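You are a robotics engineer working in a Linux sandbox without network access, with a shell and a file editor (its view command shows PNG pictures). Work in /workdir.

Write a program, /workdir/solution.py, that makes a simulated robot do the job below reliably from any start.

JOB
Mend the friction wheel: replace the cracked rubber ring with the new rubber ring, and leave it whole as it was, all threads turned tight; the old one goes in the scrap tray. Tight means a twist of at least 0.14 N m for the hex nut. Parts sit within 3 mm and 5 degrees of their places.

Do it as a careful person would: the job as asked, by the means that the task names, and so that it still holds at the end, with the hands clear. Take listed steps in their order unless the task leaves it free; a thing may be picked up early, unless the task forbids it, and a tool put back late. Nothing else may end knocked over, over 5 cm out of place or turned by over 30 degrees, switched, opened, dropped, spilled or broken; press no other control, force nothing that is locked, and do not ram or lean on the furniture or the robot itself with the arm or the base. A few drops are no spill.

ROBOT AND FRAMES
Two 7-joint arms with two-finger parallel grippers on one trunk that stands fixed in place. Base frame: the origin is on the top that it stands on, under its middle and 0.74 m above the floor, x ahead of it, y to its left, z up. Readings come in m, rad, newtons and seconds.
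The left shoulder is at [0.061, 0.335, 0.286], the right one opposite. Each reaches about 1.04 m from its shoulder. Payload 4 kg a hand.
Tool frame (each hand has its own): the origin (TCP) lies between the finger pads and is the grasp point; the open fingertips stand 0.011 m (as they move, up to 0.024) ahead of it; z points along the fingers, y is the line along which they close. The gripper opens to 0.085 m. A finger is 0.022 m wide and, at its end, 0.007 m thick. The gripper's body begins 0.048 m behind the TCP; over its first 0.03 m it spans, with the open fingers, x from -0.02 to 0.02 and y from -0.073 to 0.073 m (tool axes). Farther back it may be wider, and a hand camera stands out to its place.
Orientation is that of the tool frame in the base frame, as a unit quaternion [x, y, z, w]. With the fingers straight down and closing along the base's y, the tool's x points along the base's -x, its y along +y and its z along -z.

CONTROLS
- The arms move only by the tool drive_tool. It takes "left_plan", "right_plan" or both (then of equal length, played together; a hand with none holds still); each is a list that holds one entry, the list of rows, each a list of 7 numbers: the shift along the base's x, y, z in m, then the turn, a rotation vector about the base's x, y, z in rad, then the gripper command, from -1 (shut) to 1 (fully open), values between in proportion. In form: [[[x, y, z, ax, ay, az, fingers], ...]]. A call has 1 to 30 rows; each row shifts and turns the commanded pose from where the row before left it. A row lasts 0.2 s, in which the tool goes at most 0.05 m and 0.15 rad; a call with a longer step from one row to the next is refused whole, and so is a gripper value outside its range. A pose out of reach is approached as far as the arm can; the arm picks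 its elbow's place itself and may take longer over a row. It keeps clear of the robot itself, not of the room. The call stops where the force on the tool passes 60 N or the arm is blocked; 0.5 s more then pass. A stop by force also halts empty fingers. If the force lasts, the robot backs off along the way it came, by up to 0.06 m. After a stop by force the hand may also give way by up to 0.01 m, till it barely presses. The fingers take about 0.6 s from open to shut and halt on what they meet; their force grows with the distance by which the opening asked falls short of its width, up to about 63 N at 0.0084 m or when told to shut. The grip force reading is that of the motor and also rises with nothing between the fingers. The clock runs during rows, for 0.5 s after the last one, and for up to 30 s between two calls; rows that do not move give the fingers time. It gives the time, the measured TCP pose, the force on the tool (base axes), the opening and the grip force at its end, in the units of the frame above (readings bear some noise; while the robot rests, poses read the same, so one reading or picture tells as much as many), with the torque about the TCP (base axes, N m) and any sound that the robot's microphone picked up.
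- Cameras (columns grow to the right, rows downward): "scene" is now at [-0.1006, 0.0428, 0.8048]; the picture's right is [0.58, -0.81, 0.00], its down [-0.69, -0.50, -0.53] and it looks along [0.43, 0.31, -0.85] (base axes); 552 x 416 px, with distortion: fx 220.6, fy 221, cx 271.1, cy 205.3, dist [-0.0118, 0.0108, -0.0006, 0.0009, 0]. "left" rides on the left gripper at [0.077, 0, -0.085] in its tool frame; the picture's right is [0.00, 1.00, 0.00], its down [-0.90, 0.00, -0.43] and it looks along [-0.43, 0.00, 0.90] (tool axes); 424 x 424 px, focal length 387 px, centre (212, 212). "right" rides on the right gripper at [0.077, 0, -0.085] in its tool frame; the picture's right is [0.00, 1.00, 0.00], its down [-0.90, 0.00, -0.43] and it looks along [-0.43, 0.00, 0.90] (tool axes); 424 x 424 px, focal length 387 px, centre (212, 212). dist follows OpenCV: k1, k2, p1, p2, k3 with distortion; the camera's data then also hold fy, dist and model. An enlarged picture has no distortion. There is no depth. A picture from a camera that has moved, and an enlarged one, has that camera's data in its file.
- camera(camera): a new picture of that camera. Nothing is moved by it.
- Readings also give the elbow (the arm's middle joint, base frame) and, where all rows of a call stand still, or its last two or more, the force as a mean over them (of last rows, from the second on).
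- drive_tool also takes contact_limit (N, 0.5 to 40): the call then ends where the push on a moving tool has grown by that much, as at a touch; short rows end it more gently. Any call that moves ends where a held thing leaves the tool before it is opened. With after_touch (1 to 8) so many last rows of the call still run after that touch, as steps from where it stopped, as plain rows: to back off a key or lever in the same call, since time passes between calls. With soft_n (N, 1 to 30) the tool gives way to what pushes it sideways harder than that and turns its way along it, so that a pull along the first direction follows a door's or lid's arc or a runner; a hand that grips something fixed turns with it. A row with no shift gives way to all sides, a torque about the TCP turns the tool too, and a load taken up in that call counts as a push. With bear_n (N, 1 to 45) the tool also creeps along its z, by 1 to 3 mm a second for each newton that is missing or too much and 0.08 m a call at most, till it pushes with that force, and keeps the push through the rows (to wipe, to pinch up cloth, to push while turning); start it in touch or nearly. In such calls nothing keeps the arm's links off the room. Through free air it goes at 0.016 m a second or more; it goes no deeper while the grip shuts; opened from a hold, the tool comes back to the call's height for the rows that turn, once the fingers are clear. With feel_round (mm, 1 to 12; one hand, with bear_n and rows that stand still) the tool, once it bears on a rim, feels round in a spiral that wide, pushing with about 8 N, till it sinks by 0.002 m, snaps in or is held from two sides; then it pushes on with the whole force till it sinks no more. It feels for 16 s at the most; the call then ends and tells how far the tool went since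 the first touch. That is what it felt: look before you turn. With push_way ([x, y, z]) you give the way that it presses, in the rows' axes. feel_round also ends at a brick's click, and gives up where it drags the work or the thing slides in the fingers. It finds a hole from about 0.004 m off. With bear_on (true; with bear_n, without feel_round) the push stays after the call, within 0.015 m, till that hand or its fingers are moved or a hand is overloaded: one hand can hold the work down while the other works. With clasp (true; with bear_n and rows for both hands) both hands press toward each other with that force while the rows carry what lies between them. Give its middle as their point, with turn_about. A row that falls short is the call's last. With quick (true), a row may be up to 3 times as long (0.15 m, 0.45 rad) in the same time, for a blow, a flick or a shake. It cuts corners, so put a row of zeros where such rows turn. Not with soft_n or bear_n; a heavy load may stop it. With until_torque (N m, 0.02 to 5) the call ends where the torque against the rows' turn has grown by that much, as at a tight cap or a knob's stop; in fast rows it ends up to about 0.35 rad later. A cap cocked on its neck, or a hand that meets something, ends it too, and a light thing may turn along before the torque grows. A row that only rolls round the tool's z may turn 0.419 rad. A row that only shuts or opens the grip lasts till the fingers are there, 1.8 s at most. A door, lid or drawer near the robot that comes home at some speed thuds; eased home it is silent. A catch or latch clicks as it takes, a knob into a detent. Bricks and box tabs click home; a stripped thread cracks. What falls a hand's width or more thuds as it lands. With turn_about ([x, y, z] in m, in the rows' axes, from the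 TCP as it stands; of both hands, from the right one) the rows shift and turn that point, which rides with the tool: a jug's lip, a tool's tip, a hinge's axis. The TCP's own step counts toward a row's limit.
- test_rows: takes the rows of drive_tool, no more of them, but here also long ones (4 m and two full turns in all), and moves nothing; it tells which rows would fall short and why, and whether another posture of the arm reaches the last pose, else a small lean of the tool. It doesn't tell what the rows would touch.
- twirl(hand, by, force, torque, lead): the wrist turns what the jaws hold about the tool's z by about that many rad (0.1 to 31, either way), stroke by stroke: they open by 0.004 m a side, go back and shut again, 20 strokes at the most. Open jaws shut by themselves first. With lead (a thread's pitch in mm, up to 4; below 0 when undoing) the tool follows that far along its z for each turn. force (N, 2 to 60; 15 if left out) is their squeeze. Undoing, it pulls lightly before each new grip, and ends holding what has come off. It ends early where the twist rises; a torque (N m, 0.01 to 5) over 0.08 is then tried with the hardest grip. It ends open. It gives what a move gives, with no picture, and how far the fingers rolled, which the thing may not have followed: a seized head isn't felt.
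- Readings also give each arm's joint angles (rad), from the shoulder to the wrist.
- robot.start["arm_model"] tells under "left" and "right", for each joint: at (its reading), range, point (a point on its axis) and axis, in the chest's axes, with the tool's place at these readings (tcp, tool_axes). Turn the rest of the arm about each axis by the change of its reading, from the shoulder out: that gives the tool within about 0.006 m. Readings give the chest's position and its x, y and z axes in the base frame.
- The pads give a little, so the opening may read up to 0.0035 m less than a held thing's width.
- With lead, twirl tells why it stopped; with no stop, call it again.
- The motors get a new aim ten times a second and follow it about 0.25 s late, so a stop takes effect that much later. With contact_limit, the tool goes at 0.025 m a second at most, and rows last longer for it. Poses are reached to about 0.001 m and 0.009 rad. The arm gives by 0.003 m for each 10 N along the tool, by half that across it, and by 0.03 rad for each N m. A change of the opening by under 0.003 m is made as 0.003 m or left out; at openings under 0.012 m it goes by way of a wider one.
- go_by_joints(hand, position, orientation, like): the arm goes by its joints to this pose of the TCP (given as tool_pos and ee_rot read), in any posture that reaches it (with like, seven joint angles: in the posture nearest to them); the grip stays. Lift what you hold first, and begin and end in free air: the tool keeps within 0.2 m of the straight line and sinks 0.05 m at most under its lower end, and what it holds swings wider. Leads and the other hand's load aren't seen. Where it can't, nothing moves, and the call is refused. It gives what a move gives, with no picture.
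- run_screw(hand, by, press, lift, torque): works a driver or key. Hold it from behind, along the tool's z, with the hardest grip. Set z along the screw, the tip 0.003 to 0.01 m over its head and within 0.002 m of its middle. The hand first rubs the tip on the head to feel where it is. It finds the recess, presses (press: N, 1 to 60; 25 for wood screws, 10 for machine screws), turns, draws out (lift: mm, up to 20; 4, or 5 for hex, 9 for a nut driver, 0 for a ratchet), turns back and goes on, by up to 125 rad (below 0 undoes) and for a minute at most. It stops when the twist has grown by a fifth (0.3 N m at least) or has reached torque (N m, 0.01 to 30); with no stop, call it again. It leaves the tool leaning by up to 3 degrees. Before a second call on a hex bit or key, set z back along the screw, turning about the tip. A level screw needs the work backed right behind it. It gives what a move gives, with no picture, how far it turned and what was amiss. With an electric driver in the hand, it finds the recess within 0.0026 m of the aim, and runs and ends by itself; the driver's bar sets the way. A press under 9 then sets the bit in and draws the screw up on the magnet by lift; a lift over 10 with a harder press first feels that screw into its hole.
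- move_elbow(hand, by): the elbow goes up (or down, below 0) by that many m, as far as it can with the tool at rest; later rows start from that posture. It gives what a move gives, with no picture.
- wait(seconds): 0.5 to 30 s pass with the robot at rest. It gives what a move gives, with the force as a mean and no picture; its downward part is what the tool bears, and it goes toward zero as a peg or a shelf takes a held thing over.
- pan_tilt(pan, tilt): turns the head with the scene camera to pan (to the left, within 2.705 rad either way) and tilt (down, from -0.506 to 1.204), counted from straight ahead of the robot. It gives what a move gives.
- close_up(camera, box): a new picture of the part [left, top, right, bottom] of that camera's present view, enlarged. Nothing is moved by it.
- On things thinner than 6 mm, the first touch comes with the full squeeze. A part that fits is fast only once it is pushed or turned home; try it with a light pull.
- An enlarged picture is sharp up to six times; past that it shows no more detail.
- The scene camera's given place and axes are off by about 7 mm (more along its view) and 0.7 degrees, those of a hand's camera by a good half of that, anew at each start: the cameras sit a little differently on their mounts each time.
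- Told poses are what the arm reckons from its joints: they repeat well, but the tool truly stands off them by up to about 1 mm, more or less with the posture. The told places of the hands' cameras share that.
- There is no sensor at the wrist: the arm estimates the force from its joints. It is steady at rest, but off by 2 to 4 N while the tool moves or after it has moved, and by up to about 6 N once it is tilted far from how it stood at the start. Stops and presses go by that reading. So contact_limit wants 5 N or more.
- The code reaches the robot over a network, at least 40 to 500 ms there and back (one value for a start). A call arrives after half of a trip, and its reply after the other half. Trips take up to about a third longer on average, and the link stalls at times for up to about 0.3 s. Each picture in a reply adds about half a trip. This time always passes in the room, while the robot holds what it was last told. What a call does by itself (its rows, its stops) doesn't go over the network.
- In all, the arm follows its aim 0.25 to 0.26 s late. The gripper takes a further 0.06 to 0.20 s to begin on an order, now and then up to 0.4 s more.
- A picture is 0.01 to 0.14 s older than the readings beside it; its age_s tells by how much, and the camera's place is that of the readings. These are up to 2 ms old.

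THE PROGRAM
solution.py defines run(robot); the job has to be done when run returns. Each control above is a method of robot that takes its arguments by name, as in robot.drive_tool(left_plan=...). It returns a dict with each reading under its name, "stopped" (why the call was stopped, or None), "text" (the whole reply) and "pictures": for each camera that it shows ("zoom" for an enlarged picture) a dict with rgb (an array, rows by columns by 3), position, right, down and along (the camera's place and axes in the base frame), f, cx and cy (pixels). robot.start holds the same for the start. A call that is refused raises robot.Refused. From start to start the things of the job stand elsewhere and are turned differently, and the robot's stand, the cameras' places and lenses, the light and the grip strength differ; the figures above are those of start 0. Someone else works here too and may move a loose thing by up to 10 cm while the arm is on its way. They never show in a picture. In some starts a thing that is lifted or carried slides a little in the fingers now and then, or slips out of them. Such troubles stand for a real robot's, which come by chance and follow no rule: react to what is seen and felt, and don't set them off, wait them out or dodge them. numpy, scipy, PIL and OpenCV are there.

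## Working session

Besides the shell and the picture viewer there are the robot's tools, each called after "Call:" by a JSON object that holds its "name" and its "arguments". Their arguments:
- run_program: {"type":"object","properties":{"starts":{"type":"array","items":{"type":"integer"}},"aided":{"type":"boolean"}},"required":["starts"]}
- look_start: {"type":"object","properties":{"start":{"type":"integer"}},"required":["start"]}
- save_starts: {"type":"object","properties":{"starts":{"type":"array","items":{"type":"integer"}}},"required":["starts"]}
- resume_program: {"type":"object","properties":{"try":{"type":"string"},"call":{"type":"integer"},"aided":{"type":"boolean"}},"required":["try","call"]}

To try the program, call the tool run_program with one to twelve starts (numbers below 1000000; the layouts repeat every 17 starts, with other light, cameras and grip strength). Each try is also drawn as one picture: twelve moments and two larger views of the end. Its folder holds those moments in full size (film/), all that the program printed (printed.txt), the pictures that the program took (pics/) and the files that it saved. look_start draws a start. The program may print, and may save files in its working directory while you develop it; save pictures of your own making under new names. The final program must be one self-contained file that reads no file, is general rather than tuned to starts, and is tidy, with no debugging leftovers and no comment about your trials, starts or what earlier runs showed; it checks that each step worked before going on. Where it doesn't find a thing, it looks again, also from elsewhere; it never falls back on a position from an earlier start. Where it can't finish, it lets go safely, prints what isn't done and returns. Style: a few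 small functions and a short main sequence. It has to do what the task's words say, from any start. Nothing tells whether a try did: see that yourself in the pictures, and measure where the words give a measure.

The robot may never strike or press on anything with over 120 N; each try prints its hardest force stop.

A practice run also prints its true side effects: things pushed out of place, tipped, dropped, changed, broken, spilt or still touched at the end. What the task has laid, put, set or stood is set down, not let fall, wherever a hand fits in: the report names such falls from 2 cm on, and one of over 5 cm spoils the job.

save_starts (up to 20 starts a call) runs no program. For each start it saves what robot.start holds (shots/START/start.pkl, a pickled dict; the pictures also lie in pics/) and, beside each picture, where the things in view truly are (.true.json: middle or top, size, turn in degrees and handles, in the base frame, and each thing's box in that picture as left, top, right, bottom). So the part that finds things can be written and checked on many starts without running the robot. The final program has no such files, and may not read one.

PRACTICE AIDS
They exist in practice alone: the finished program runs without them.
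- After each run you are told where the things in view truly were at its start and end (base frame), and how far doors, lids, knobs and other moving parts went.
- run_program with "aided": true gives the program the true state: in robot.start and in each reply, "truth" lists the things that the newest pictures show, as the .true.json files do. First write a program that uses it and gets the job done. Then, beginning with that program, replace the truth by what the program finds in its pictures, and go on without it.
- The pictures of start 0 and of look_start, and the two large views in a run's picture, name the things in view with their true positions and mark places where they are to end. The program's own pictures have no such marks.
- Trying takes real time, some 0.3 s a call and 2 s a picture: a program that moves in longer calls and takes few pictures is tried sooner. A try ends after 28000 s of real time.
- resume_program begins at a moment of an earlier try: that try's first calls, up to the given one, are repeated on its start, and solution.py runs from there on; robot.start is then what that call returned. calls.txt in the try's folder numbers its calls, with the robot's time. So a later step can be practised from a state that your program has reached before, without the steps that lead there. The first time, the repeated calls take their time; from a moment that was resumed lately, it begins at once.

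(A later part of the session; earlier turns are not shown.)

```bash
            spots = [s for s in self.spots(part, hands) if gap(s.point, hand.aimed.point) > 0.03]
        raise Trouble(f'there is no room for the {part.name}')

    def recover(self, trouble):
        """After a mishap: a part that is still held is set aside, one that is lost is looked for."""
        print('Trying again:', trouble)
        hand = self.busy
        part = hand.held
        hand.sync()
        if part and hand.grips(part.grasp):
            hand.lift(0.02)
            self.stow(hand) if part is self.wrench else self.set_aside(hand, [self.far])
            return
        if part:
            part.pose = np.r_[hand.point[:2], part.pose[2:]]
        hand.held, hand.tip = None, FINGERTIPS
        hand.go(dict(width=hand.read('gripper_width') + 0.008), HOLD)
        hand.lift(0.05)

    def bring(self, part, places, arrive):
        """Take a part to one of its places, by way of the table where one arm cannot do it all."""
        for _ in range(TRIES):
            try:
                both = [self.far] if part.seated else [self.far, self.near]
                last = both if places() != [part.seat] else [self.far]
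                for hand, direct in [(h, True) for h in last] + [(h, False) for h in both]:
                    grip = self.choose_grip(self.use(hand), part, places() if direct else self.spots(part, self.hands))
                    if grip:
                        break
                else:
                    raise Trouble(f'no arm can move the {part.name}')
                if self.take(hand, part, *grip):
                    if direct and arrive(hand, part):
                        return
                    if hand.held:
                        hand.lift(0.02)
                        self.set_aside(hand, [self.far] if direct else self.hands)
            except Trouble as trouble:
                self.recover(trouble)
        raise Trouble(f'the {part.name} could not be put in its place')

    def stow(self, hand):
        """Stand the wrench in its stand again, turned as it was."""
        for _ in range(3):
            left = self.put(hand, [Place(at(self.stand.pose, WRENCH_REST), [self.wrench.pose[3]], holder=self.stand)])
            if 0.022 < left < 0.06:
                hand.go(HOLD, HOLD, bear_n=8, feel_round=10, push_way=[0, 0, -1])
                hand.sync()
                left = hand.point[2] - WRENCH_REST
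            if left <= 0.022:
                return self.release(hand, self.wrench)
            hand.lift(0.02)
            self.sight(self.stand, hand.look())
        raise Trouble('the wrench does not go into its stand')


# ---------------------------------------------------------------- the steps

def nut_place(hand, k):
    stud = hand.wheel[:2] + STUD_CIRCLE * ray(hand.wheel[3] + k * D(120))
    return Place(at(stud, NUT_TOP), spokes(18), D(100))


def break_loose(bench, hand, k):
    """Turn the socket on a nut until it drops over it, and on from there; False if it does not drop."""
    if bench.put(hand, [nut_place(hand, k)]) > 0.003:
        return False
    start, press = hand.aimed, dict(turn=0.07, bear_n=8, push_way=[0, 0, -1])
    for feel in (False, True):
        if feel:
            hand.lift(0.004)
            hand.lower(start, slack=0.004)
            hand.go(HOLD, HOLD, feel_round=3, **press)
        hand.go(dict(yaw=start.yaw + D(65)), HOLD, **press)
        hand.sync()
        if hand.point[2] < NUT_TOP - 0.004:
            hand.go(dict(yaw=start.yaw + D(100)), HOLD, **press)
            return hand.lift(0.02)
    return False


def loosen_nuts(bench):
    hand, wrench, tight = bench.near, bench.wrench, [0, 1, 2]
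    for _ in range(TRIES):
        try:
            grip = bench.choose_grip(bench.use(hand), wrench, [nut_place(hand, tight[0])])
            if not grip:
                raise Trouble('the wrench is out of reach')
            if bench.take(hand, wrench, *grip):
                bench.stand.pose = np.r_[wrench.pose[:2], 0, wrench.pose[3]]
                while tight and break_loose(bench, hand, tight[0]):
                    tight.pop(0)
                bench.stow(hand)
        except Trouble as trouble:
            bench.recover(trouble)
        if not tight:
            return
    raise Trouble('the nuts could not be loosened')


def lay_aside(bench, part):
    def arrive(hand, part):
        bench.set_aside(hand, [bench.far])
        return True
    bench.bring(part, lambda: bench.spots(part, [bench.far]), arrive)


def scrap(bench, ring):
    def places():
        return [Place(at(bench.tray.pose, 0.004), spokes(12), holder=bench.tray)]

    def arrive(hand, ring):
        if bench.put(hand, places()) > 0.008:
            return False
        bench.release(hand, ring)
        return locate(hand.look(), SCRAP_RING, ring.pose, 0.03) is not None
    bench.bring(ring, places, arrive)


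def install(bench, part):
    def arrive(hand, part):
        height = bench.put(hand, [part.seat]) - (THREAD_START - NUT_SEAT if part in bench.nuts else 0)
        if height > 0.002 or not part.attach(hand):
            return False
        bench.release(hand, part)
        part.sit()
        return True
    bench.bring(part, lambda: [part.seat], arrive)


def run(robot):
    bench = Bench(robot)
    try:
        bench.survey()
        loosen_nuts(bench)
        bench.find_seats()
        for part in (*bench.nuts, bench.plate):
            lay_aside(bench, part)
        scrap(bench, bench.old_ring)
        for part in (bench.new_ring, bench.plate, *bench.nuts):
            install(bench, part)
        print('The wheel is mended.')
    except Trouble as trouble:
        print('Not done:', trouble)
    bench.park(bench.busy)
E
cat > debug.py <<'E'


# ======== practice logging (not part of the final program)
import builtins as _b, traceback as _tb, time as _time, pickle as _pk
np.set_printoptions(precision=4, suppress=True, linewidth=220)
_log = open('log.txt', 'w')
def log(*a): _b.print(*a, file=_log, flush=True)
def print(*a):
    log('PRINT', *a); _b.print(*[str(x)[:160] for x in a])
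_T = {}; _views = []; _clock = [0]
class _Spy:
    def __init__(s, robot): s._r = robot; s.start = robot.start; s.Refused = robot.Refused; s.n = 0; s.tests = 0
    def __getattr__(s, name):
        def call(**k):
            try: r = getattr(s._r, name)(**k)
            except s.Refused as e:
                log('   REFUSED', name, str(e)[:200]); raise
            s.n += 1
            if name == 'test_rows':
                s.tests += 1
                if 'fall short' in r['text']: log('   test:', r['text'][r['text'].find('fall short'):][:130])
            elif name == 'camera':
                log(f'   #{s.n} camera', k['camera'], *[(t['name'][:7], t.get('centre'), t['yaw'], t.get('tilt')) for t in r.get('truth', []) if t['name'] not in ('scrap', 'leaflet') and _T.get((t['name'], str(t.get('centre')))) != (t['yaw'], t.get('tilt'))])
                for t in r.get('truth', []): _T[t['name'], str(t.get('centre'))] = (t['yaw'], t.get('tilt'))
            else:
                side = k.get('hand') or ('left' if 'left_plan' in k else 'right'); H = _H[side]; _clock[0] = r['clock']
                R = Rot.from_quat(r[side + '_ee_rot']); y, l, _ = R.as_euler('ZYX', degrees=True)
                opts = ' '.join(f'{a}={b}' for a, b in k.items() if a in ('contact_limit', 'bear_n', 'feel_round', 'quick'))
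                snd = [x for x in r['text'].split('\n') if 'sound' in x.lower() or 'heard' in x.lower()]
                log(f"   #{s.n} {name[:5]} {side[0]} t={r['clock']:.0f} tip", np.array(r[side + '_tool_pos']) + R.apply(H.tip), f"y{y:.0f} l{l:.0f} w{r[side + '_gripper_width']:.4f} g{r[side + '_grasp_force']:.0f} F",
                    np.round(r[side + '_force']).astype(int), 'q', np.round(r[side + '_joint angles'], 1)[[0, 1, 2, 6]], opts, (r['stopped'] or '')[:70], *snd)
            return r
        return call
_H = {}
def _short(x):
    if isinstance(x, Part): return x.name
    if isinstance(x, Hand): return x.side
    if isinstance(x, Stance): return f'{x.point} y{math.degrees(x.yaw):.0f} l{math.degrees(x.lean):.0f}'
    if isinstance(x, tuple): return '(' + ' '.join(_short(y) for y in x) + ')'
    if isinstance(x, float): return f'{x:.4f}'
    if isinstance(x, (bool, int, np.bool_, np.ndarray, type(None))): return str(x)
    return ''
def _wrap(owner, name, enter=False):
    f = getattr(owner, name) if owner else globals()[name]
    def g(*a, **k):
        if enter: log(f'>> {name}', *[_short(x) for x in a], f't={_clock[0]:.0f}')
        r = f(*a, **k)
        extra = [a[1].pose] if name == 'sight' and r else [a[1].wheel, a[1].mount * 1000] if name == 'calibrate' else []
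        log(f'<< {name}', *[_short(x) for x in a], '->', _short(r), *extra)
        return r
    setattr(owner, name, g) if owner else globals().__setitem__(name, g)
for _n in ('sight', 'calibrate', 'choose_grip', 'put', 'release'): _wrap(Bench, _n)
for _n in ('find', 'take', 'set_aside', 'stow', 'bring', 'park'): _wrap(Bench, _n, True)
for _n in ('detach', 'attach'): _wrap(Nut, _n, True)
_wrap(None, 'break_loose', True)
_hi = Hand.__init__
def _hinit(s, robot, side): _H[side] = s; _hi(s, robot, side)
Hand.__init__ = _hinit
_run = run
def run(robot):
    spy = _Spy(robot)
    try: _run(spy)
    except Exception as e:
        log(_tb.format_exc()); _b.print('CRASH', repr(e)[:200])
    log('END t=%.0f calls %d tests %d' % (_clock[0], spy.n, spy.tests))
E
cat > mk.sh <<'E'
#!/bin/bash
# practice build: main.py + optional patch files + logging
cat main.py "$@" debug.py > solution.py && python3 -m py_compile solution.py && python3 -m pyflakes main.py 2>/dev/null; wc -l main.py
E
chmod +x mk.sh
cat > fast.py <<'E'


def run(robot):
    bench = Bench(robot)
    try:
        bench.survey()
        loosen_nuts(bench)
        bench.find_seats()
        for part in (*bench.nuts, bench.plate):
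            g = bench.choose_grip(bench.far, part, bench.spots(part, [bench.far]))
            log('SPOTS', [s.point[:2] for s in bench.spots(part, [bench.far])])
        bench.choose_grip(bench.far, bench.old_ring, [Place(at(bench.tray.pose, 0.004), spokes(12))])
        bench.choose_grip(bench.far, bench.old_ring, bench.spots(bench.old_ring, bench.hands))
        bench.choose_grip(bench.far, bench.new_ring, [bench.new_ring.seat])
        bench.choose_grip(bench.use(bench.near), bench.new_ring, bench.spots(bench.new_ring, bench.hands))
    except Trouble as trouble:
        print('Not done:', trouble)
E
./mk.sh fast.py
```

```text
866 main.py
```

Call:
{"name": "run_program", "arguments": {"starts": [36,44,51], "aided": true}}

```text
start 36: the program ran to its end; ended at 244 s after 101 calls; force stops 0; side effects: none; picture: runs/024_start36/film.png
truly, at the start (base frame, m): new rubber ring middle [0.248, -0.514, 0.007], turned 108.0 degrees; side plate middle [0.2, -0.32, 0.056], turned 90.0 degrees; hex nut middle [0.165, -0.32, 0.055], turned 90.0 degrees; hex nut middle [0.217, -0.35, 0.055], turned 90.0 degrees; cracked rubber ring middle [0.2, -0.32, 0.04], turned 90.0 degrees; scrap top [0.278, -0.074, 0.004], turned 113.0 degrees; scrap tray middle [0.278, -0.074, 0.015], turned 113.0 degrees
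truly, at the end (base frame, m): new rubber ring middle [0.248, -0.514, 0.007], turned 108.0 degrees; side plate middle [0.2, -0.32, 0.056], turned 90.0 degrees; hex nut middle [0.165, -0.32, 0.055], turned 176.0 degrees; hex nut middle [0.217, -0.35, 0.055], turned 160.0 degrees; hex nut middle [0.217, -0.29, 0.055], turned 176.0 degrees; cracked rubber ring middle [0.2, -0.32, 0.04], turned 90.0 degrees; scrap top [0.278, -0.074, 0.004], turned 113.0 degrees

start 44: the program ran to its end; ended at 163 s after 108 calls; force stops 0; side effects: none; picture: runs/024_start44/film.png
truly, at the start (base frame, m): new rubber ring middle [0.208, 0.237, 0.007], turned 96.0 degrees; side plate middle [0.15, 0.07, 0.056], turned -90.0 degrees; cracked rubber ring middle [0.15, 0.07, 0.04], turned -90.0 degrees; scrap top [0.07, -0.179, 0.004], turned -88.0 degrees; leaflet middle [0.449, 0.081, 0.133], turned -88.0 degrees; gearbox oil bottle middle [0.579, 0.4, 0.528], turned -107.0 degrees; socket wrench middle [0.255, -0.139, 0.057], turned -63.0 degrees; wrench stand middle [0.255, -0.139, 0.019], turned -63.0 degrees
truly, at the end (base frame, m): new rubber ring middle [0.208, 0.237, 0.007], turned 96.0 degrees; side plate middle [0.15, 0.07, 0.056], turned -90.0 degrees; cracked rubber ring middle [0.15, 0.07, 0.04], turned -90.0 degrees; scrap top [0.07, -0.179, 0.004], turned -88.0 degrees; socket wrench middle [0.255, -0.138, 0.057], turned -64.0 degrees; wrench stand middle [0.255, -0.139, 0.019], turned -63.0 degrees; scrap tray middle [0.07, -0.179, 0.015], turned -88.0 degrees; gearbox oil bottle middle [0.579, 0.4, 0.528], turned -107.0 degrees; leaflet middle [0.449, 0.081, 0.133], turned -88.0 degrees

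start 51: the program ran to its end; ended at 195 s after 115 calls; force stops 0; side effects: none; picture: runs/024_start51/film.png
truly, at the start (base frame, m): new rubber ring middle [0.259, 0.083, 0.007], turned 17.0 degrees; side plate middle [0.2, 0.28, 0.056], turned 90.0 degrees; cracked rubber ring middle [0.2, 0.28, 0.04], turned 90.0 degrees; scrap tray middle [0.24, 0.617, 0.015], turned 74.0 degrees; wrench stand middle [0.073, 0.467, 0.019], turned 85.0 degrees
truly, at the end (base frame, m): new rubber ring middle [0.259, 0.083, 0.007], turned 17.0 degrees; side plate middle [0.2, 0.28, 0.056], turned 90.0 degrees; cracked rubber ring middle [0.2, 0.28, 0.04], turned 90.0 degrees; scrap top [0.24, 0.617, 0.004], turned 74.0 degrees; scrap tray middle [0.24, 0.617, 0.015], turned 74.0 degrees; wrench stand middle [0.073, 0.467, 0.019], turned 85.0 degrees
Not done: the wrench is not to be found
```

```bash
cd /workdir && cut -c1-200 runs/024_start36/log.txt | head -150
```

```text
<< sight  wheel  -> True [ 0.1988 -0.3069  0.      0.1434]
   #1 drive r t=6 tip [ 0.1701 -0.6781  0.2666] y0 l-0 w0.0853 g0 F [0 0 2] q [ 1.  -0.2  2.2  1.1]  
>> park  right t=6
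   #2 drive r t=8 tip [ 0.1714 -0.677   0.1695] y-0 l0 w0.0853 g0 F [-1 -1  0] q [ 1.1 -0.4  2.2  0.9]  
   #3 go_by r t=15 tip [ 0.1711 -0.6776  0.1702] y-0 l-0 w0.0853 g0 F [1 0 1] q [-1.3  0.3 -0.1  1.2]  
<< park  right -> None
   #4 drive l t=22 tip [0.3497 0.3192 0.2627] y-7 l-0 w0.0853 g0 F [ 0  0 -1] q [ 0.3 -0.   0.2  0.1]  
   #5 drive l t=23 tip [0.3497 0.3353 0.2623] y-0 l0 w0.0853 g0 F [-1 -1  0] q [ 0.2 -0.   0.3  0. ]  
>> park  left t=23
   #6 drive l t=25 tip [0.3514 0.3345 0.1705] y-0 l0 w0.0853 g0 F [ 0  0 -1] q [0.2 0.1 0.3 0.1]  
<< park  left -> None
   #7 camera scene ('new rub', [0.248, -0.514, 0.007], 108.0, 0) ('side pl', [0.2, -0.32, 0.056], 90.0, 0) ('hex nut', [0.165, -0.32, 0.055], 90.0, 0) ('hex nut', [0.217, -0.35, 0.055], 90.0, 0) ('hex
>> find  wheel t=25
   #8 camera scene
<< sight  wheel  0.6000 -> True [ 0.1987 -0.3065  0.      0.2541]
<< find  wheel -> None
   #9 drive r t=26 tip [ 0.1712 -0.6776  0.1703] y-0 l-0 w0.0853 g0 F [ 1 -1  1] q [-1.3  0.3 -0.1  1.2]  
   #11 drive r t=31 tip [ 0.2168 -0.3272  0.109 ] y-48 l25 w0.0853 g0 F [ 1 -1  3] q [-0.6  0.3 -0.2 -0.4]  
   #12 camera right ('socket ', [0.075, -0.169, 0.057], 109.0, 0) ('wrench ', [0.075, -0.169, 0.019], 109.0, 0) ('scrap t', [0.278, -0.074, 0.015], 113.0, 0)
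   #14 drive r t=33 tip [ 0.234  -0.3259  0.1369] y-12 l25 w0.0853 g0 F [-1  0  1] q [-0.4  0.3 -0.4 -0.2]  
   #15 camera right
   #17 drive r t=36 tip [ 0.2199 -0.3073  0.1089] y26 l25 w0.0853 g0 F [ 1 -1  2] q [-0.2  0.4 -0.6 -0.2]  
   #18 camera right
   #20 drive r t=39 tip [ 0.2129 -0.2858  0.1369] y65 l25 w0.0853 g0 F [1 0 1] q [ 0.1  0.3 -0.8  0. ]  
   #21 camera right
<< calibrate  right -> None [ 0.1991 -0.3185  0.      1.0488] [-1.5759 -3.5037 -4.4201  5.7197  4.4943  0.2759]
<< sight  scrap tray  -> True [ 0.2747 -0.064   0.      0.4183]
<< sight  new ring  -> False
>> find  new ring t=39
   #22 camera scene
<< sight  new ring  0.6000 -> False
   #24 drive r t=43 tip [ 0.2405 -0.2998  0.1598] y-0 l20 w0.0853 g0 F [-1  0  2] q [-0.3  0.2 -0.5 -0.2]  
   #25 camera right
<< sight  new ring  0.6000 -> False
   #26 camera scene
<< sight  new ring  0.6000 -> False
   #28 drive r t=46 tip [ 0.2387 -0.4503  0.1606] y-30 l0 w0.0853 g0 F [1 1 1] q [-0.7 -0.  -0.1  0.1]  
   #29 camera right
<< sight  new ring  0.6000 -> True [ 0.2471 -0.5131  0.      0.1228]
<< find  new ring -> None
<< sight  wrench  -> True [ 0.0757 -0.1591  0.006  -1.2556]
<< choose_grip  right wrench  -> (3.1416 [ 0.0757 -0.1591  0.006 ] y108 l25)
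>> take  right wrench 3.1416 [ 0.0757 -0.1591  0.006 ] y108 l25 t=46
   #32 drive r t=54 tip [ 0.0796 -0.1687  0.1325] y108 l25 w0.0403 g0 F [ 1 -2  2] q [ 0.9  0.5 -1.  -0.3]  
   #33 camera right
<< sight  wrench  -> True [ 0.0751 -0.1677  0.006  -1.2326]
   #34 drive r t=59 tip [ 0.0746 -0.1676  0.0062] y109 l25 w0.0403 g0 F [1 1 2] q [ 1.   0.6 -0.9 -0.5] contact_limit=7 
   #35 drive r t=60 tip [ 0.0747 -0.1676  0.0063] y109 l25 w0.0155 g62 F [1 1 2] q [ 1.   0.6 -0.9 -0.5]  
   #36 drive r t=62 tip [ 0.075  -0.1677  0.0351] y109 l25 w0.0155 g62 F [ 1  1 -1] q [ 0.9  0.5 -1.  -0.4] contact_limit=20 
<< take  right wrench 3.1416 [ 0.0757 -0.1591  0.006 ] y108 l25 -> True
>> break_loose  right 0 t=62
   #38 drive r t=68 tip [ 0.2168 -0.2886  0.0913] y-40 l25 w0.0155 g62 F [ 1 -1  0] q [-0.4  0.2 -0.3 -0.4]  
   #39 drive r t=71 tip [ 0.2159 -0.2875  0.06  ] y-40 l25 w0.0155 g62 F [2 0 2] q [-0.4  0.2 -0.3 -0.4] contact_limit=7 stopped in row 11 (right hand): the force on the tool changed by as mu
<< put  right  -> 0.0000
   #40 drive r t=75 tip [ 0.2167 -0.2887  0.06  ] y25 l25 w0.0155 g62 F [ 1 -2  5] q [-0.1  0.3 -0.5 -0.1] bear_n=8 
   #41 drive r t=77 tip [ 0.2162 -0.2883  0.0623] y25 l25 w0.0155 g61 F [ 1 -1 -1] q [-0.1  0.3 -0.5 -0.1] contact_limit=20 
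   #42 drive r t=82 tip [ 0.2162 -0.2882  0.0599] y-40 l25 w0.0155 g62 F [2 1 2] q [-0.4  0.2 -0.2 -0.4] contact_limit=7 stopped in row 25 (right hand): the force on the tool changed by as mu
   #43 drive r t=100 tip [ 0.2181 -0.2914  0.0587] y-40 l25 w0.0155 g62 F [-3 -3  8] q [-0.4  0.2 -0.2 -0.4] feel_round=3 bear_n=8 
   #44 drive r t=104 tip [ 0.2189 -0.2897  0.0501] y25 l24 w0.0155 g62 F [ 0 -3  2] q [-0.   0.3 -0.4 -0.1] bear_n=8 
   #45 drive r t=107 tip [ 0.2184 -0.2892  0.0501] y60 l25 w0.0155 g62 F [ 1 -2  5] q [ 0.1  0.3 -0.6  0.1] bear_n=8 
   #46 drive r t=108 tip [ 0.2181 -0.2893  0.0685] y60 l25 w0.0155 g62 F [ 1  0 -1] q [ 0.1  0.3 -0.6  0.1] contact_limit=20 
<< break_loose  right 0 -> True
>> break_loose  right 1 t=108
   #48 drive r t=113 tip [ 0.1647 -0.3189  0.0911] y-40 l25 w0.0155 g62 F [2 1 0] q [-0.4  0.  -0.1 -0.2]  
   #49 drive r t=116 tip [ 0.1635 -0.3186  0.06  ] y-40 l25 w0.0155 g62 F [ 2 -2  2] q [-0.4  0.1 -0.1 -0.2] contact_limit=7 stopped in row 11 (right hand): the force on the tool changed by as mu
<< put  right  -> -0.0000
   #50 drive r t=120 tip [ 0.1638 -0.3193  0.06  ] y25 l25 w0.0155 g61 F [-2 -2  6] q [-0.1  0.2 -0.4 -0. ] bear_n=8 
   #51 drive r t=122 tip [ 0.1636 -0.3186  0.0622] y25 l25 w0.0155 g62 F [-1 -2  0] q [-0.1  0.2 -0.4  0. ] contact_limit=20 
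   #52 drive r t=127 tip [ 0.1626 -0.3188  0.0599] y-40 l25 w0.0155 g62 F [0 2 4] q [-0.4  0.1 -0.1 -0.2] contact_limit=7 stopped in row 25 (right hand): the force on the tool changed by as mu
   #53 drive r t=144 tip [ 0.1652 -0.3212  0.0586] y-39 l25 w0.0155 g62 F [-1 -5  9] q [-0.4  0.1 -0.1 -0.2] feel_round=3 bear_n=8 
   #54 drive r t=149 tip [ 0.1659 -0.3203  0.0501] y25 l25 w0.0155 g62 F [ 1 -4  2] q [-0.   0.2 -0.4 -0. ] bear_n=8 
   #55 drive r t=151 tip [ 0.1658 -0.3195  0.0499] y60 l25 w0.0155 g62 F [-1 -1  8] q [ 0.2  0.2 -0.5  0.1] bear_n=8 
   #56 drive r t=153 tip [ 0.1657 -0.3191  0.0679] y60 l25 w0.0155 g62 F [ 0 -1 -2] q [ 0.1  0.1 -0.5  0.2] contact_limit=20 
<< break_loose  right 1 -> True
>> break_loose  right 2 t=153
   #58 drive r t=158 tip [ 0.2161 -0.3482  0.0913] y-60 l25 w0.0155 g62 F [ 0 -1  1] q [-0.5  0.1  0.1 -0.3]  
   #59 drive r t=161 tip [ 0.2172 -0.3494  0.0599] y-60 l25 w0.0155 g62 F [0 0 5] q [-0.5  0.2  0.1 -0.3] contact_limit=7 stopped in row 11 (right hand): the force on the tool changed by as mu
<< put  right  -> -0.0001
   #60 drive r t=165 tip [ 0.2167 -0.3494  0.0599] y5 l25 w0.0155 g62 F [0 0 6] q [-0.2  0.3 -0.2  0. ] bear_n=8 
   #61 drive r t=167 tip [ 0.2172 -0.3496  0.0621] y5 l25 w0.0155 g62 F [0 0 0] q [-0.2  0.3 -0.2  0. ] contact_limit=20 
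   #62 drive r t=172 tip [ 0.2175 -0.3504  0.0597] y-60 l25 w0.0155 g62 F [2 0 3] q [-0.4  0.2  0.1 -0.3] contact_limit=7 stopped in row 25 (right hand): the force on the tool changed by as mu
   #63 drive r t=190 tip [ 0.2168 -0.3518  0.0587] y-61 l24 w0.0155 g62 F [ 2 -4  8] q [-0.4  0.2  0.1 -0.3] feel_round=3 bear_n=8 
   #64 drive r t=194 tip [ 0.2181 -0.3508  0.0531] y4 l24 w0.0155 g62 F [ 4 -4  1] q [-0.1  0.3 -0.1  0. ] bear_n=8 
   #65 drive r t=197 tip [ 0.2181 -0.3502  0.0501] y40 l24 w0.0155 g62 F [ 6 -1  9] q [ 0.   0.3 -0.3  0.2] bear_n=8 
   #66 drive r t=199 tip [ 0.2146 -0.3499  0.0686] y41 l25 w0.0155 g62 F [ 1 -1  0] q [-0.   0.2 -0.3  0.3] contact_limit=20 
<< break_loose  right 2 -> True
>> stow  right t=199
   #68 drive r t=202 tip [ 0.0744 -0.1677  0.091 ] y109 l25 w0.0155 g62 F [ 1 -1  1] q [ 0.9  0.3 -0.9 -0.1]  
   #69 camera right ('hex nut', [0.165, -0.32, 0.055], 176.0, 0) ('hex nut', [0.217, -0.35, 0.055], 160.0, 0) ('hex nut', [0.217, -0.29, 0.055], 176.0, 0) ('socket ', [0.075, -0.169, 0.142], 109.0, 1)
<< sight  wrench stand  0.0200 -> True [ 0.0742 -0.1672  0.     -1.2349]
   #70 drive r t=208 tip [ 0.0753 -0.1674  0.0059] y109 l25 w0.0155 g62 F [2 0 3] q [ 1.1  0.6 -0.7 -0.4] contact_limit=7 stopped in row 21 (right hand): the force on the tool changed by as mu
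<< put  right  -> -0.0001
   #71 drive r t=209 tip [ 0.0753 -0.1674  0.0058] y109 l25 w0.0403 g0 F [2 0 2] q [ 1.1  0.6 -0.7 -0.4]  
   #72 drive r t=211 tip [ 0.0783 -0.1762  0.1247] y109 l26 w0.0403 g0 F [1 0 0] q [ 1.   0.4 -0.8 -0.2]  
<< release  right wrench -> None
<< stow  right -> None
>> park  right t=211
   #73 drive r t=218 tip [ 0.1711 -0.6784  0.1707] y-0 l-0 w0.0853 g0 F [ 1 -1  2] q [-1.4  0.3 -0.1  1.2]  
<< park  right -> None
   #74 drive l t=219 tip [0.3515 0.3344 0.1705] y-0 l0 w0.0853 g0 F [ 0  0 -1] q [0.2 0.1 0.3 0.1]  
   #76 drive l t=225 tip [ 0.2001 -0.3187  0.1163] y-53 l0 w0.0853 g0 F [ 0  0 -2] q [ 1.3  1.  -0.2 -0.5]  
   #77 camera left
   #79 drive l t=228 tip [ 0.1952 -0.3124  0.1459] y-10 l-0 w0.0853 g0 F [ 0 -2 -2] q [ 1.3  1.  -0.1 -1.2]  
   #80 camera left
   #82 drive l t=231 tip [ 0.2065 -0.3085  0.1138] y28 l15 w0.0853 g0 F [-1  0 -1] q [ 1.2  0.9 -0.1 -1.6]  
   #83 camera left
   #85 drive l t=234 tip [ 0.2013 -0.3003  0.1418] y65 l15 w0.0853 g0 F [ 1  0 -2] q [ 1.3  0.8  0.1 -2.2]  
   #86 camera left
<< calibrate  left -> None [ 0.1992 -0.3192  0.      1.0433] [-0.0276 -5.7656 -1.2213 -7.8334 -4.3289 -2.9934]
<< choose_grip  left nut 1  -> (0.5236 [ 0.2169 -0.2889  0.05  ] y90 l0)
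SPOTS [array([0.26, 0.1 ]), array([0.36, 0.08]), array([0.32, 0.1 ]), array([0.34, 0.1 ]), array([0.36, 0.1 ]), array([0.32, 0.12])]
<< choose_grip  left nut 2  -> (0.5236 [ 0.1642 -0.319   0.05  ] y30 l12)
SPOTS [array([0.26, 0.1 ]), array([0.36, 0.08]), array([0.32, 0.1 ]), array([0.34, 0.1 ]), array([0.36, 0.1 ]), array([0.32, 0.12])]
<< choose_grip  left nut 3  -> (0.5236 [ 0.2166 -0.3495  0.05  ] y-30 l0)
SPOTS [array([0.26, 0.1 ]), array([0.36, 0.08]), array([0.32, 0.1 ]), array([0.34, 0.1 ]), array([0.36, 0.1 ]), array([0.32, 0.12])]
<< choose_grip  left side plate  -> (4.1888 [ 0.1992 -0.3192  0.047 ] y-60 l0)
SPOTS [array([0.34, 0.14]), array([0.34, 0.16]), array([0.34, 0.18]), array([0.34, 0.22])]
<< choose_grip  left cracked ring  -> (-1.5708 [ 0.1992 -0.3192  0.033 ] y-90 l0)
<< choose_grip  left cracked ring  -> (-1.5708 [ 0.1992 -0.3192  0.033 ] y-90 l0)
<< choose_grip  left new ring  -> None
>> park  left t=234
   #99 drive l t=244 tip [0.3511 0.3354 0.17  ] y0 l0 w0.0853 g0 F [ 1 -1  0] q [0.2 0.1 0.2 0. ]  
<< park  left -> None
<< choose_grip  right new ring  -> (-1.5708 [ 0.2471 -0.5131  0.    ] y-143 l0)
END t=244 calls 101 tests 30
```

```bash
cd /workdir && grep -v 'drive' runs/024_start51/log.txt | cut -c1-170 | head -60; echo; grep -v 'drive\|camera' runs/024_start44/log.txt | cut -c1-170 | tail -32
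```

```text
<< sight  wheel  -> True [0.1976 0.2803 0.     0.    ]
>> park  left t=6
<< park  left -> None
>> park  right t=14
<< park  right -> None
   #5 camera scene ('new rub', [0.259, 0.083, 0.007], 17.0, 0) ('side pl', [0.2, 0.28, 0.056], 90.0, 0) ('cracked', [0.2, 0.28, 0.04], 90.0, 0) ('scrap t', [0.24, 0.617, 
>> find  wheel t=16
   #6 camera scene
<< sight  wheel  0.6000 -> True [ 0.1976  0.2807  0.     -0.    ]
<< find  wheel -> None
   #10 camera left ('hex nut', [0.165, 0.28, 0.055], 90.0, 0) ('hex nut', [0.217, 0.25, 0.055], 90.0, 0) ('hex nut', [0.217, 0.31, 0.055], 90.0, 0) ('socket ', [0.073, 0.
   #13 camera left
   #16 camera left
   #19 camera left
<< calibrate  left -> None [ 0.1997  0.2796 -0.     -1.0474] [-6.5702  0.8781 -5.1989  7.2152 -6.2177 -2.6586]
<< sight  scrap tray  -> False
>> find  scrap tray t=31
   #20 camera scene
<< sight  scrap tray  0.6000 -> False
   #23 camera left
<< sight  scrap tray  0.6000 -> False
   #24 camera scene
<< sight  scrap tray  0.6000 -> False
>> park  left t=35
<< park  left -> None
   #28 camera right
<< sight  scrap tray  0.6000 -> False
   #29 camera scene
<< sight  scrap tray  0.6000 -> False
>> park  right t=45
<< park  right -> None
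   #33 camera left
<< sight  scrap tray  0.6000 -> False
   #34 camera scene
<< sight  scrap tray  0.6000 -> False
   #37 camera left
<< sight  scrap tray  0.6000 -> False
   #38 camera scene
<< sight  scrap tray  0.6000 -> False
   #41 camera left
<< sight  scrap tray  0.6000 -> False
   #42 camera scene
<< sight  scrap tray  0.6000 -> False
   #45 camera left
<< sight  scrap tray  0.6000 -> False
   #46 camera scene
<< sight  scrap tray  0.6000 -> False
>> park  left t=67
<< park  left -> None
   #50 camera right
<< sight  scrap tray  0.6000 -> False
   #51 camera scene
<< sight  scrap tray  0.6000 -> False
>> park  right t=75
<< park  right -> None
   #55 camera left
<< sight  scrap tray  0.6000 -> False
   #56 camera scene
<< sight  scrap tray  0.6000 -> False
   #59 camera left

<< stow  left -> None
>> park  left t=116
<< park  left -> None
<< calibrate  right -> None [0.1495 0.0716 0.0001 0.0015] [-0.4387 -0.6611  1.7343 -4.6072 -8.8391 -1.1831]
<< choose_grip  right nut 1  -> (0.5236 [0.1845 0.0717 0.05  ] y30 l0)
SPOTS [array([0.28, 0.08]), array([0.28, 0.1 ]), array([0.28, 0.12]), array([0.3 , 0.06]), array([0.3 , 0.04]), array([0.3 , 0.14])]
<< choose_grip  right nut 2  -> (0.5236 [0.132  0.1019 0.05  ] y150 l0)
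SPOTS [array([0.28, 0.08]), array([0.28, 0.1 ]), array([0.28, 0.12]), array([0.3 , 0.06]), array([0.3 , 0.04]), array([0.3 , 0.14])]
<< choose_grip  right nut 3  -> (0.5236 [0.1321 0.0413 0.05  ] y90 l0)
SPOTS [array([0.28, 0.08]), array([0.28, 0.1 ]), array([0.28, 0.12]), array([0.3 , 0.06]), array([0.3 , 0.04]), array([0.3 , 0.14])]
<< choose_grip  right side plate  -> (1.0472 [0.1495 0.0716 0.047 ] y60 l0)
SPOTS [array([ 0.38, -0.32]), array([ 0.36, -0.36]), array([ 0.36, -0.38]), array([ 0.36, -0.4 ]), array([ 0.36, -0.42]), array([ 0.36, -0.44])]
   test: fall short: row 8, 9, 10 (row 8: joint 4 at its end (1 is at the shoulder); short by 0.011 m and 0.0 rad; no clear posture reaches
   test: fall short: row 8, 9, 10 (row 8: joint 4 at its end (1 is at the shoulder); short by 0.011 m and 0.0 rad; no clear posture reaches
   test: fall short: row 8, 9, 10 (row 8: joint 4 at its end (1 is at the shoulder); short by 0.011 m and 0.0 rad; no clear posture reaches
   test: fall short: row 7, 8, 9 (row 7: joint 4 at its end (1 is at the shoulder); short by 0.011 m and 0.0 rad; no clear posture reaches 
   test: fall short: row 8, 9, 10 (row 8: joint 4 at its end (1 is at the shoulder); short by 0.022 m and 0.0 rad; no clear posture reaches
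   test: fall short: row 8, 9, 10 (row 8: joint 4 at its end (1 is at the shoulder); short by 0.017 m and 0.0 rad; no clear posture reaches
   test: fall short: row 9, 10, 11 (row 9: joint 4 at its end (1 is at the shoulder); short by 0.022 m and 0.0 rad; no clear posture reache
   test: fall short: row 9, 10, 11 (row 9: joint 4 at its end (1 is at the shoulder); short by 0.017 m and 0.0 rad; no clear posture reache
   test: fall short: row 9, 10, 11 (row 9: joint 4 at its end (1 is at the shoulder); short by 0.022 m and 0.0 rad; no clear posture reache
   test: fall short: row 9, 10, 11 (row 9: joint 4 at its end (1 is at the shoulder); short by 0.017 m and 0.0 rad; no clear posture reache
   test: fall short: row 7, 8, 9 (row 7: joint 4 at its end (1 is at the shoulder); short by 0.022 m and 0.0 rad; no clear posture reaches 
   test: fall short: row 9, 10, 11 (row 9: joint 4 at its end (1 is at the shoulder); short by 0.019 m and 0.0 rad; no clear posture reache
<< choose_grip  right cracked ring  -> (-1.5708 [0.1495 0.0716 0.033 ] y105 l10)
<< choose_grip  right cracked ring  -> None
<< choose_grip  right new ring  -> (1.5708 [0.217  0.2287 0.    ] y80 l0)
>> park  right t=150
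   #108 go_by r t=163 tip [ 0.3509 -0.3352  0.1702] y-0 l0 w0.0851 g0 F [ 0  0 -1] q [-0.4  0.1 -0.4 -0.1]  
<< park  right -> None
<< choose_grip  left new ring  -> None
END t=163 calls 108 tests 51
```

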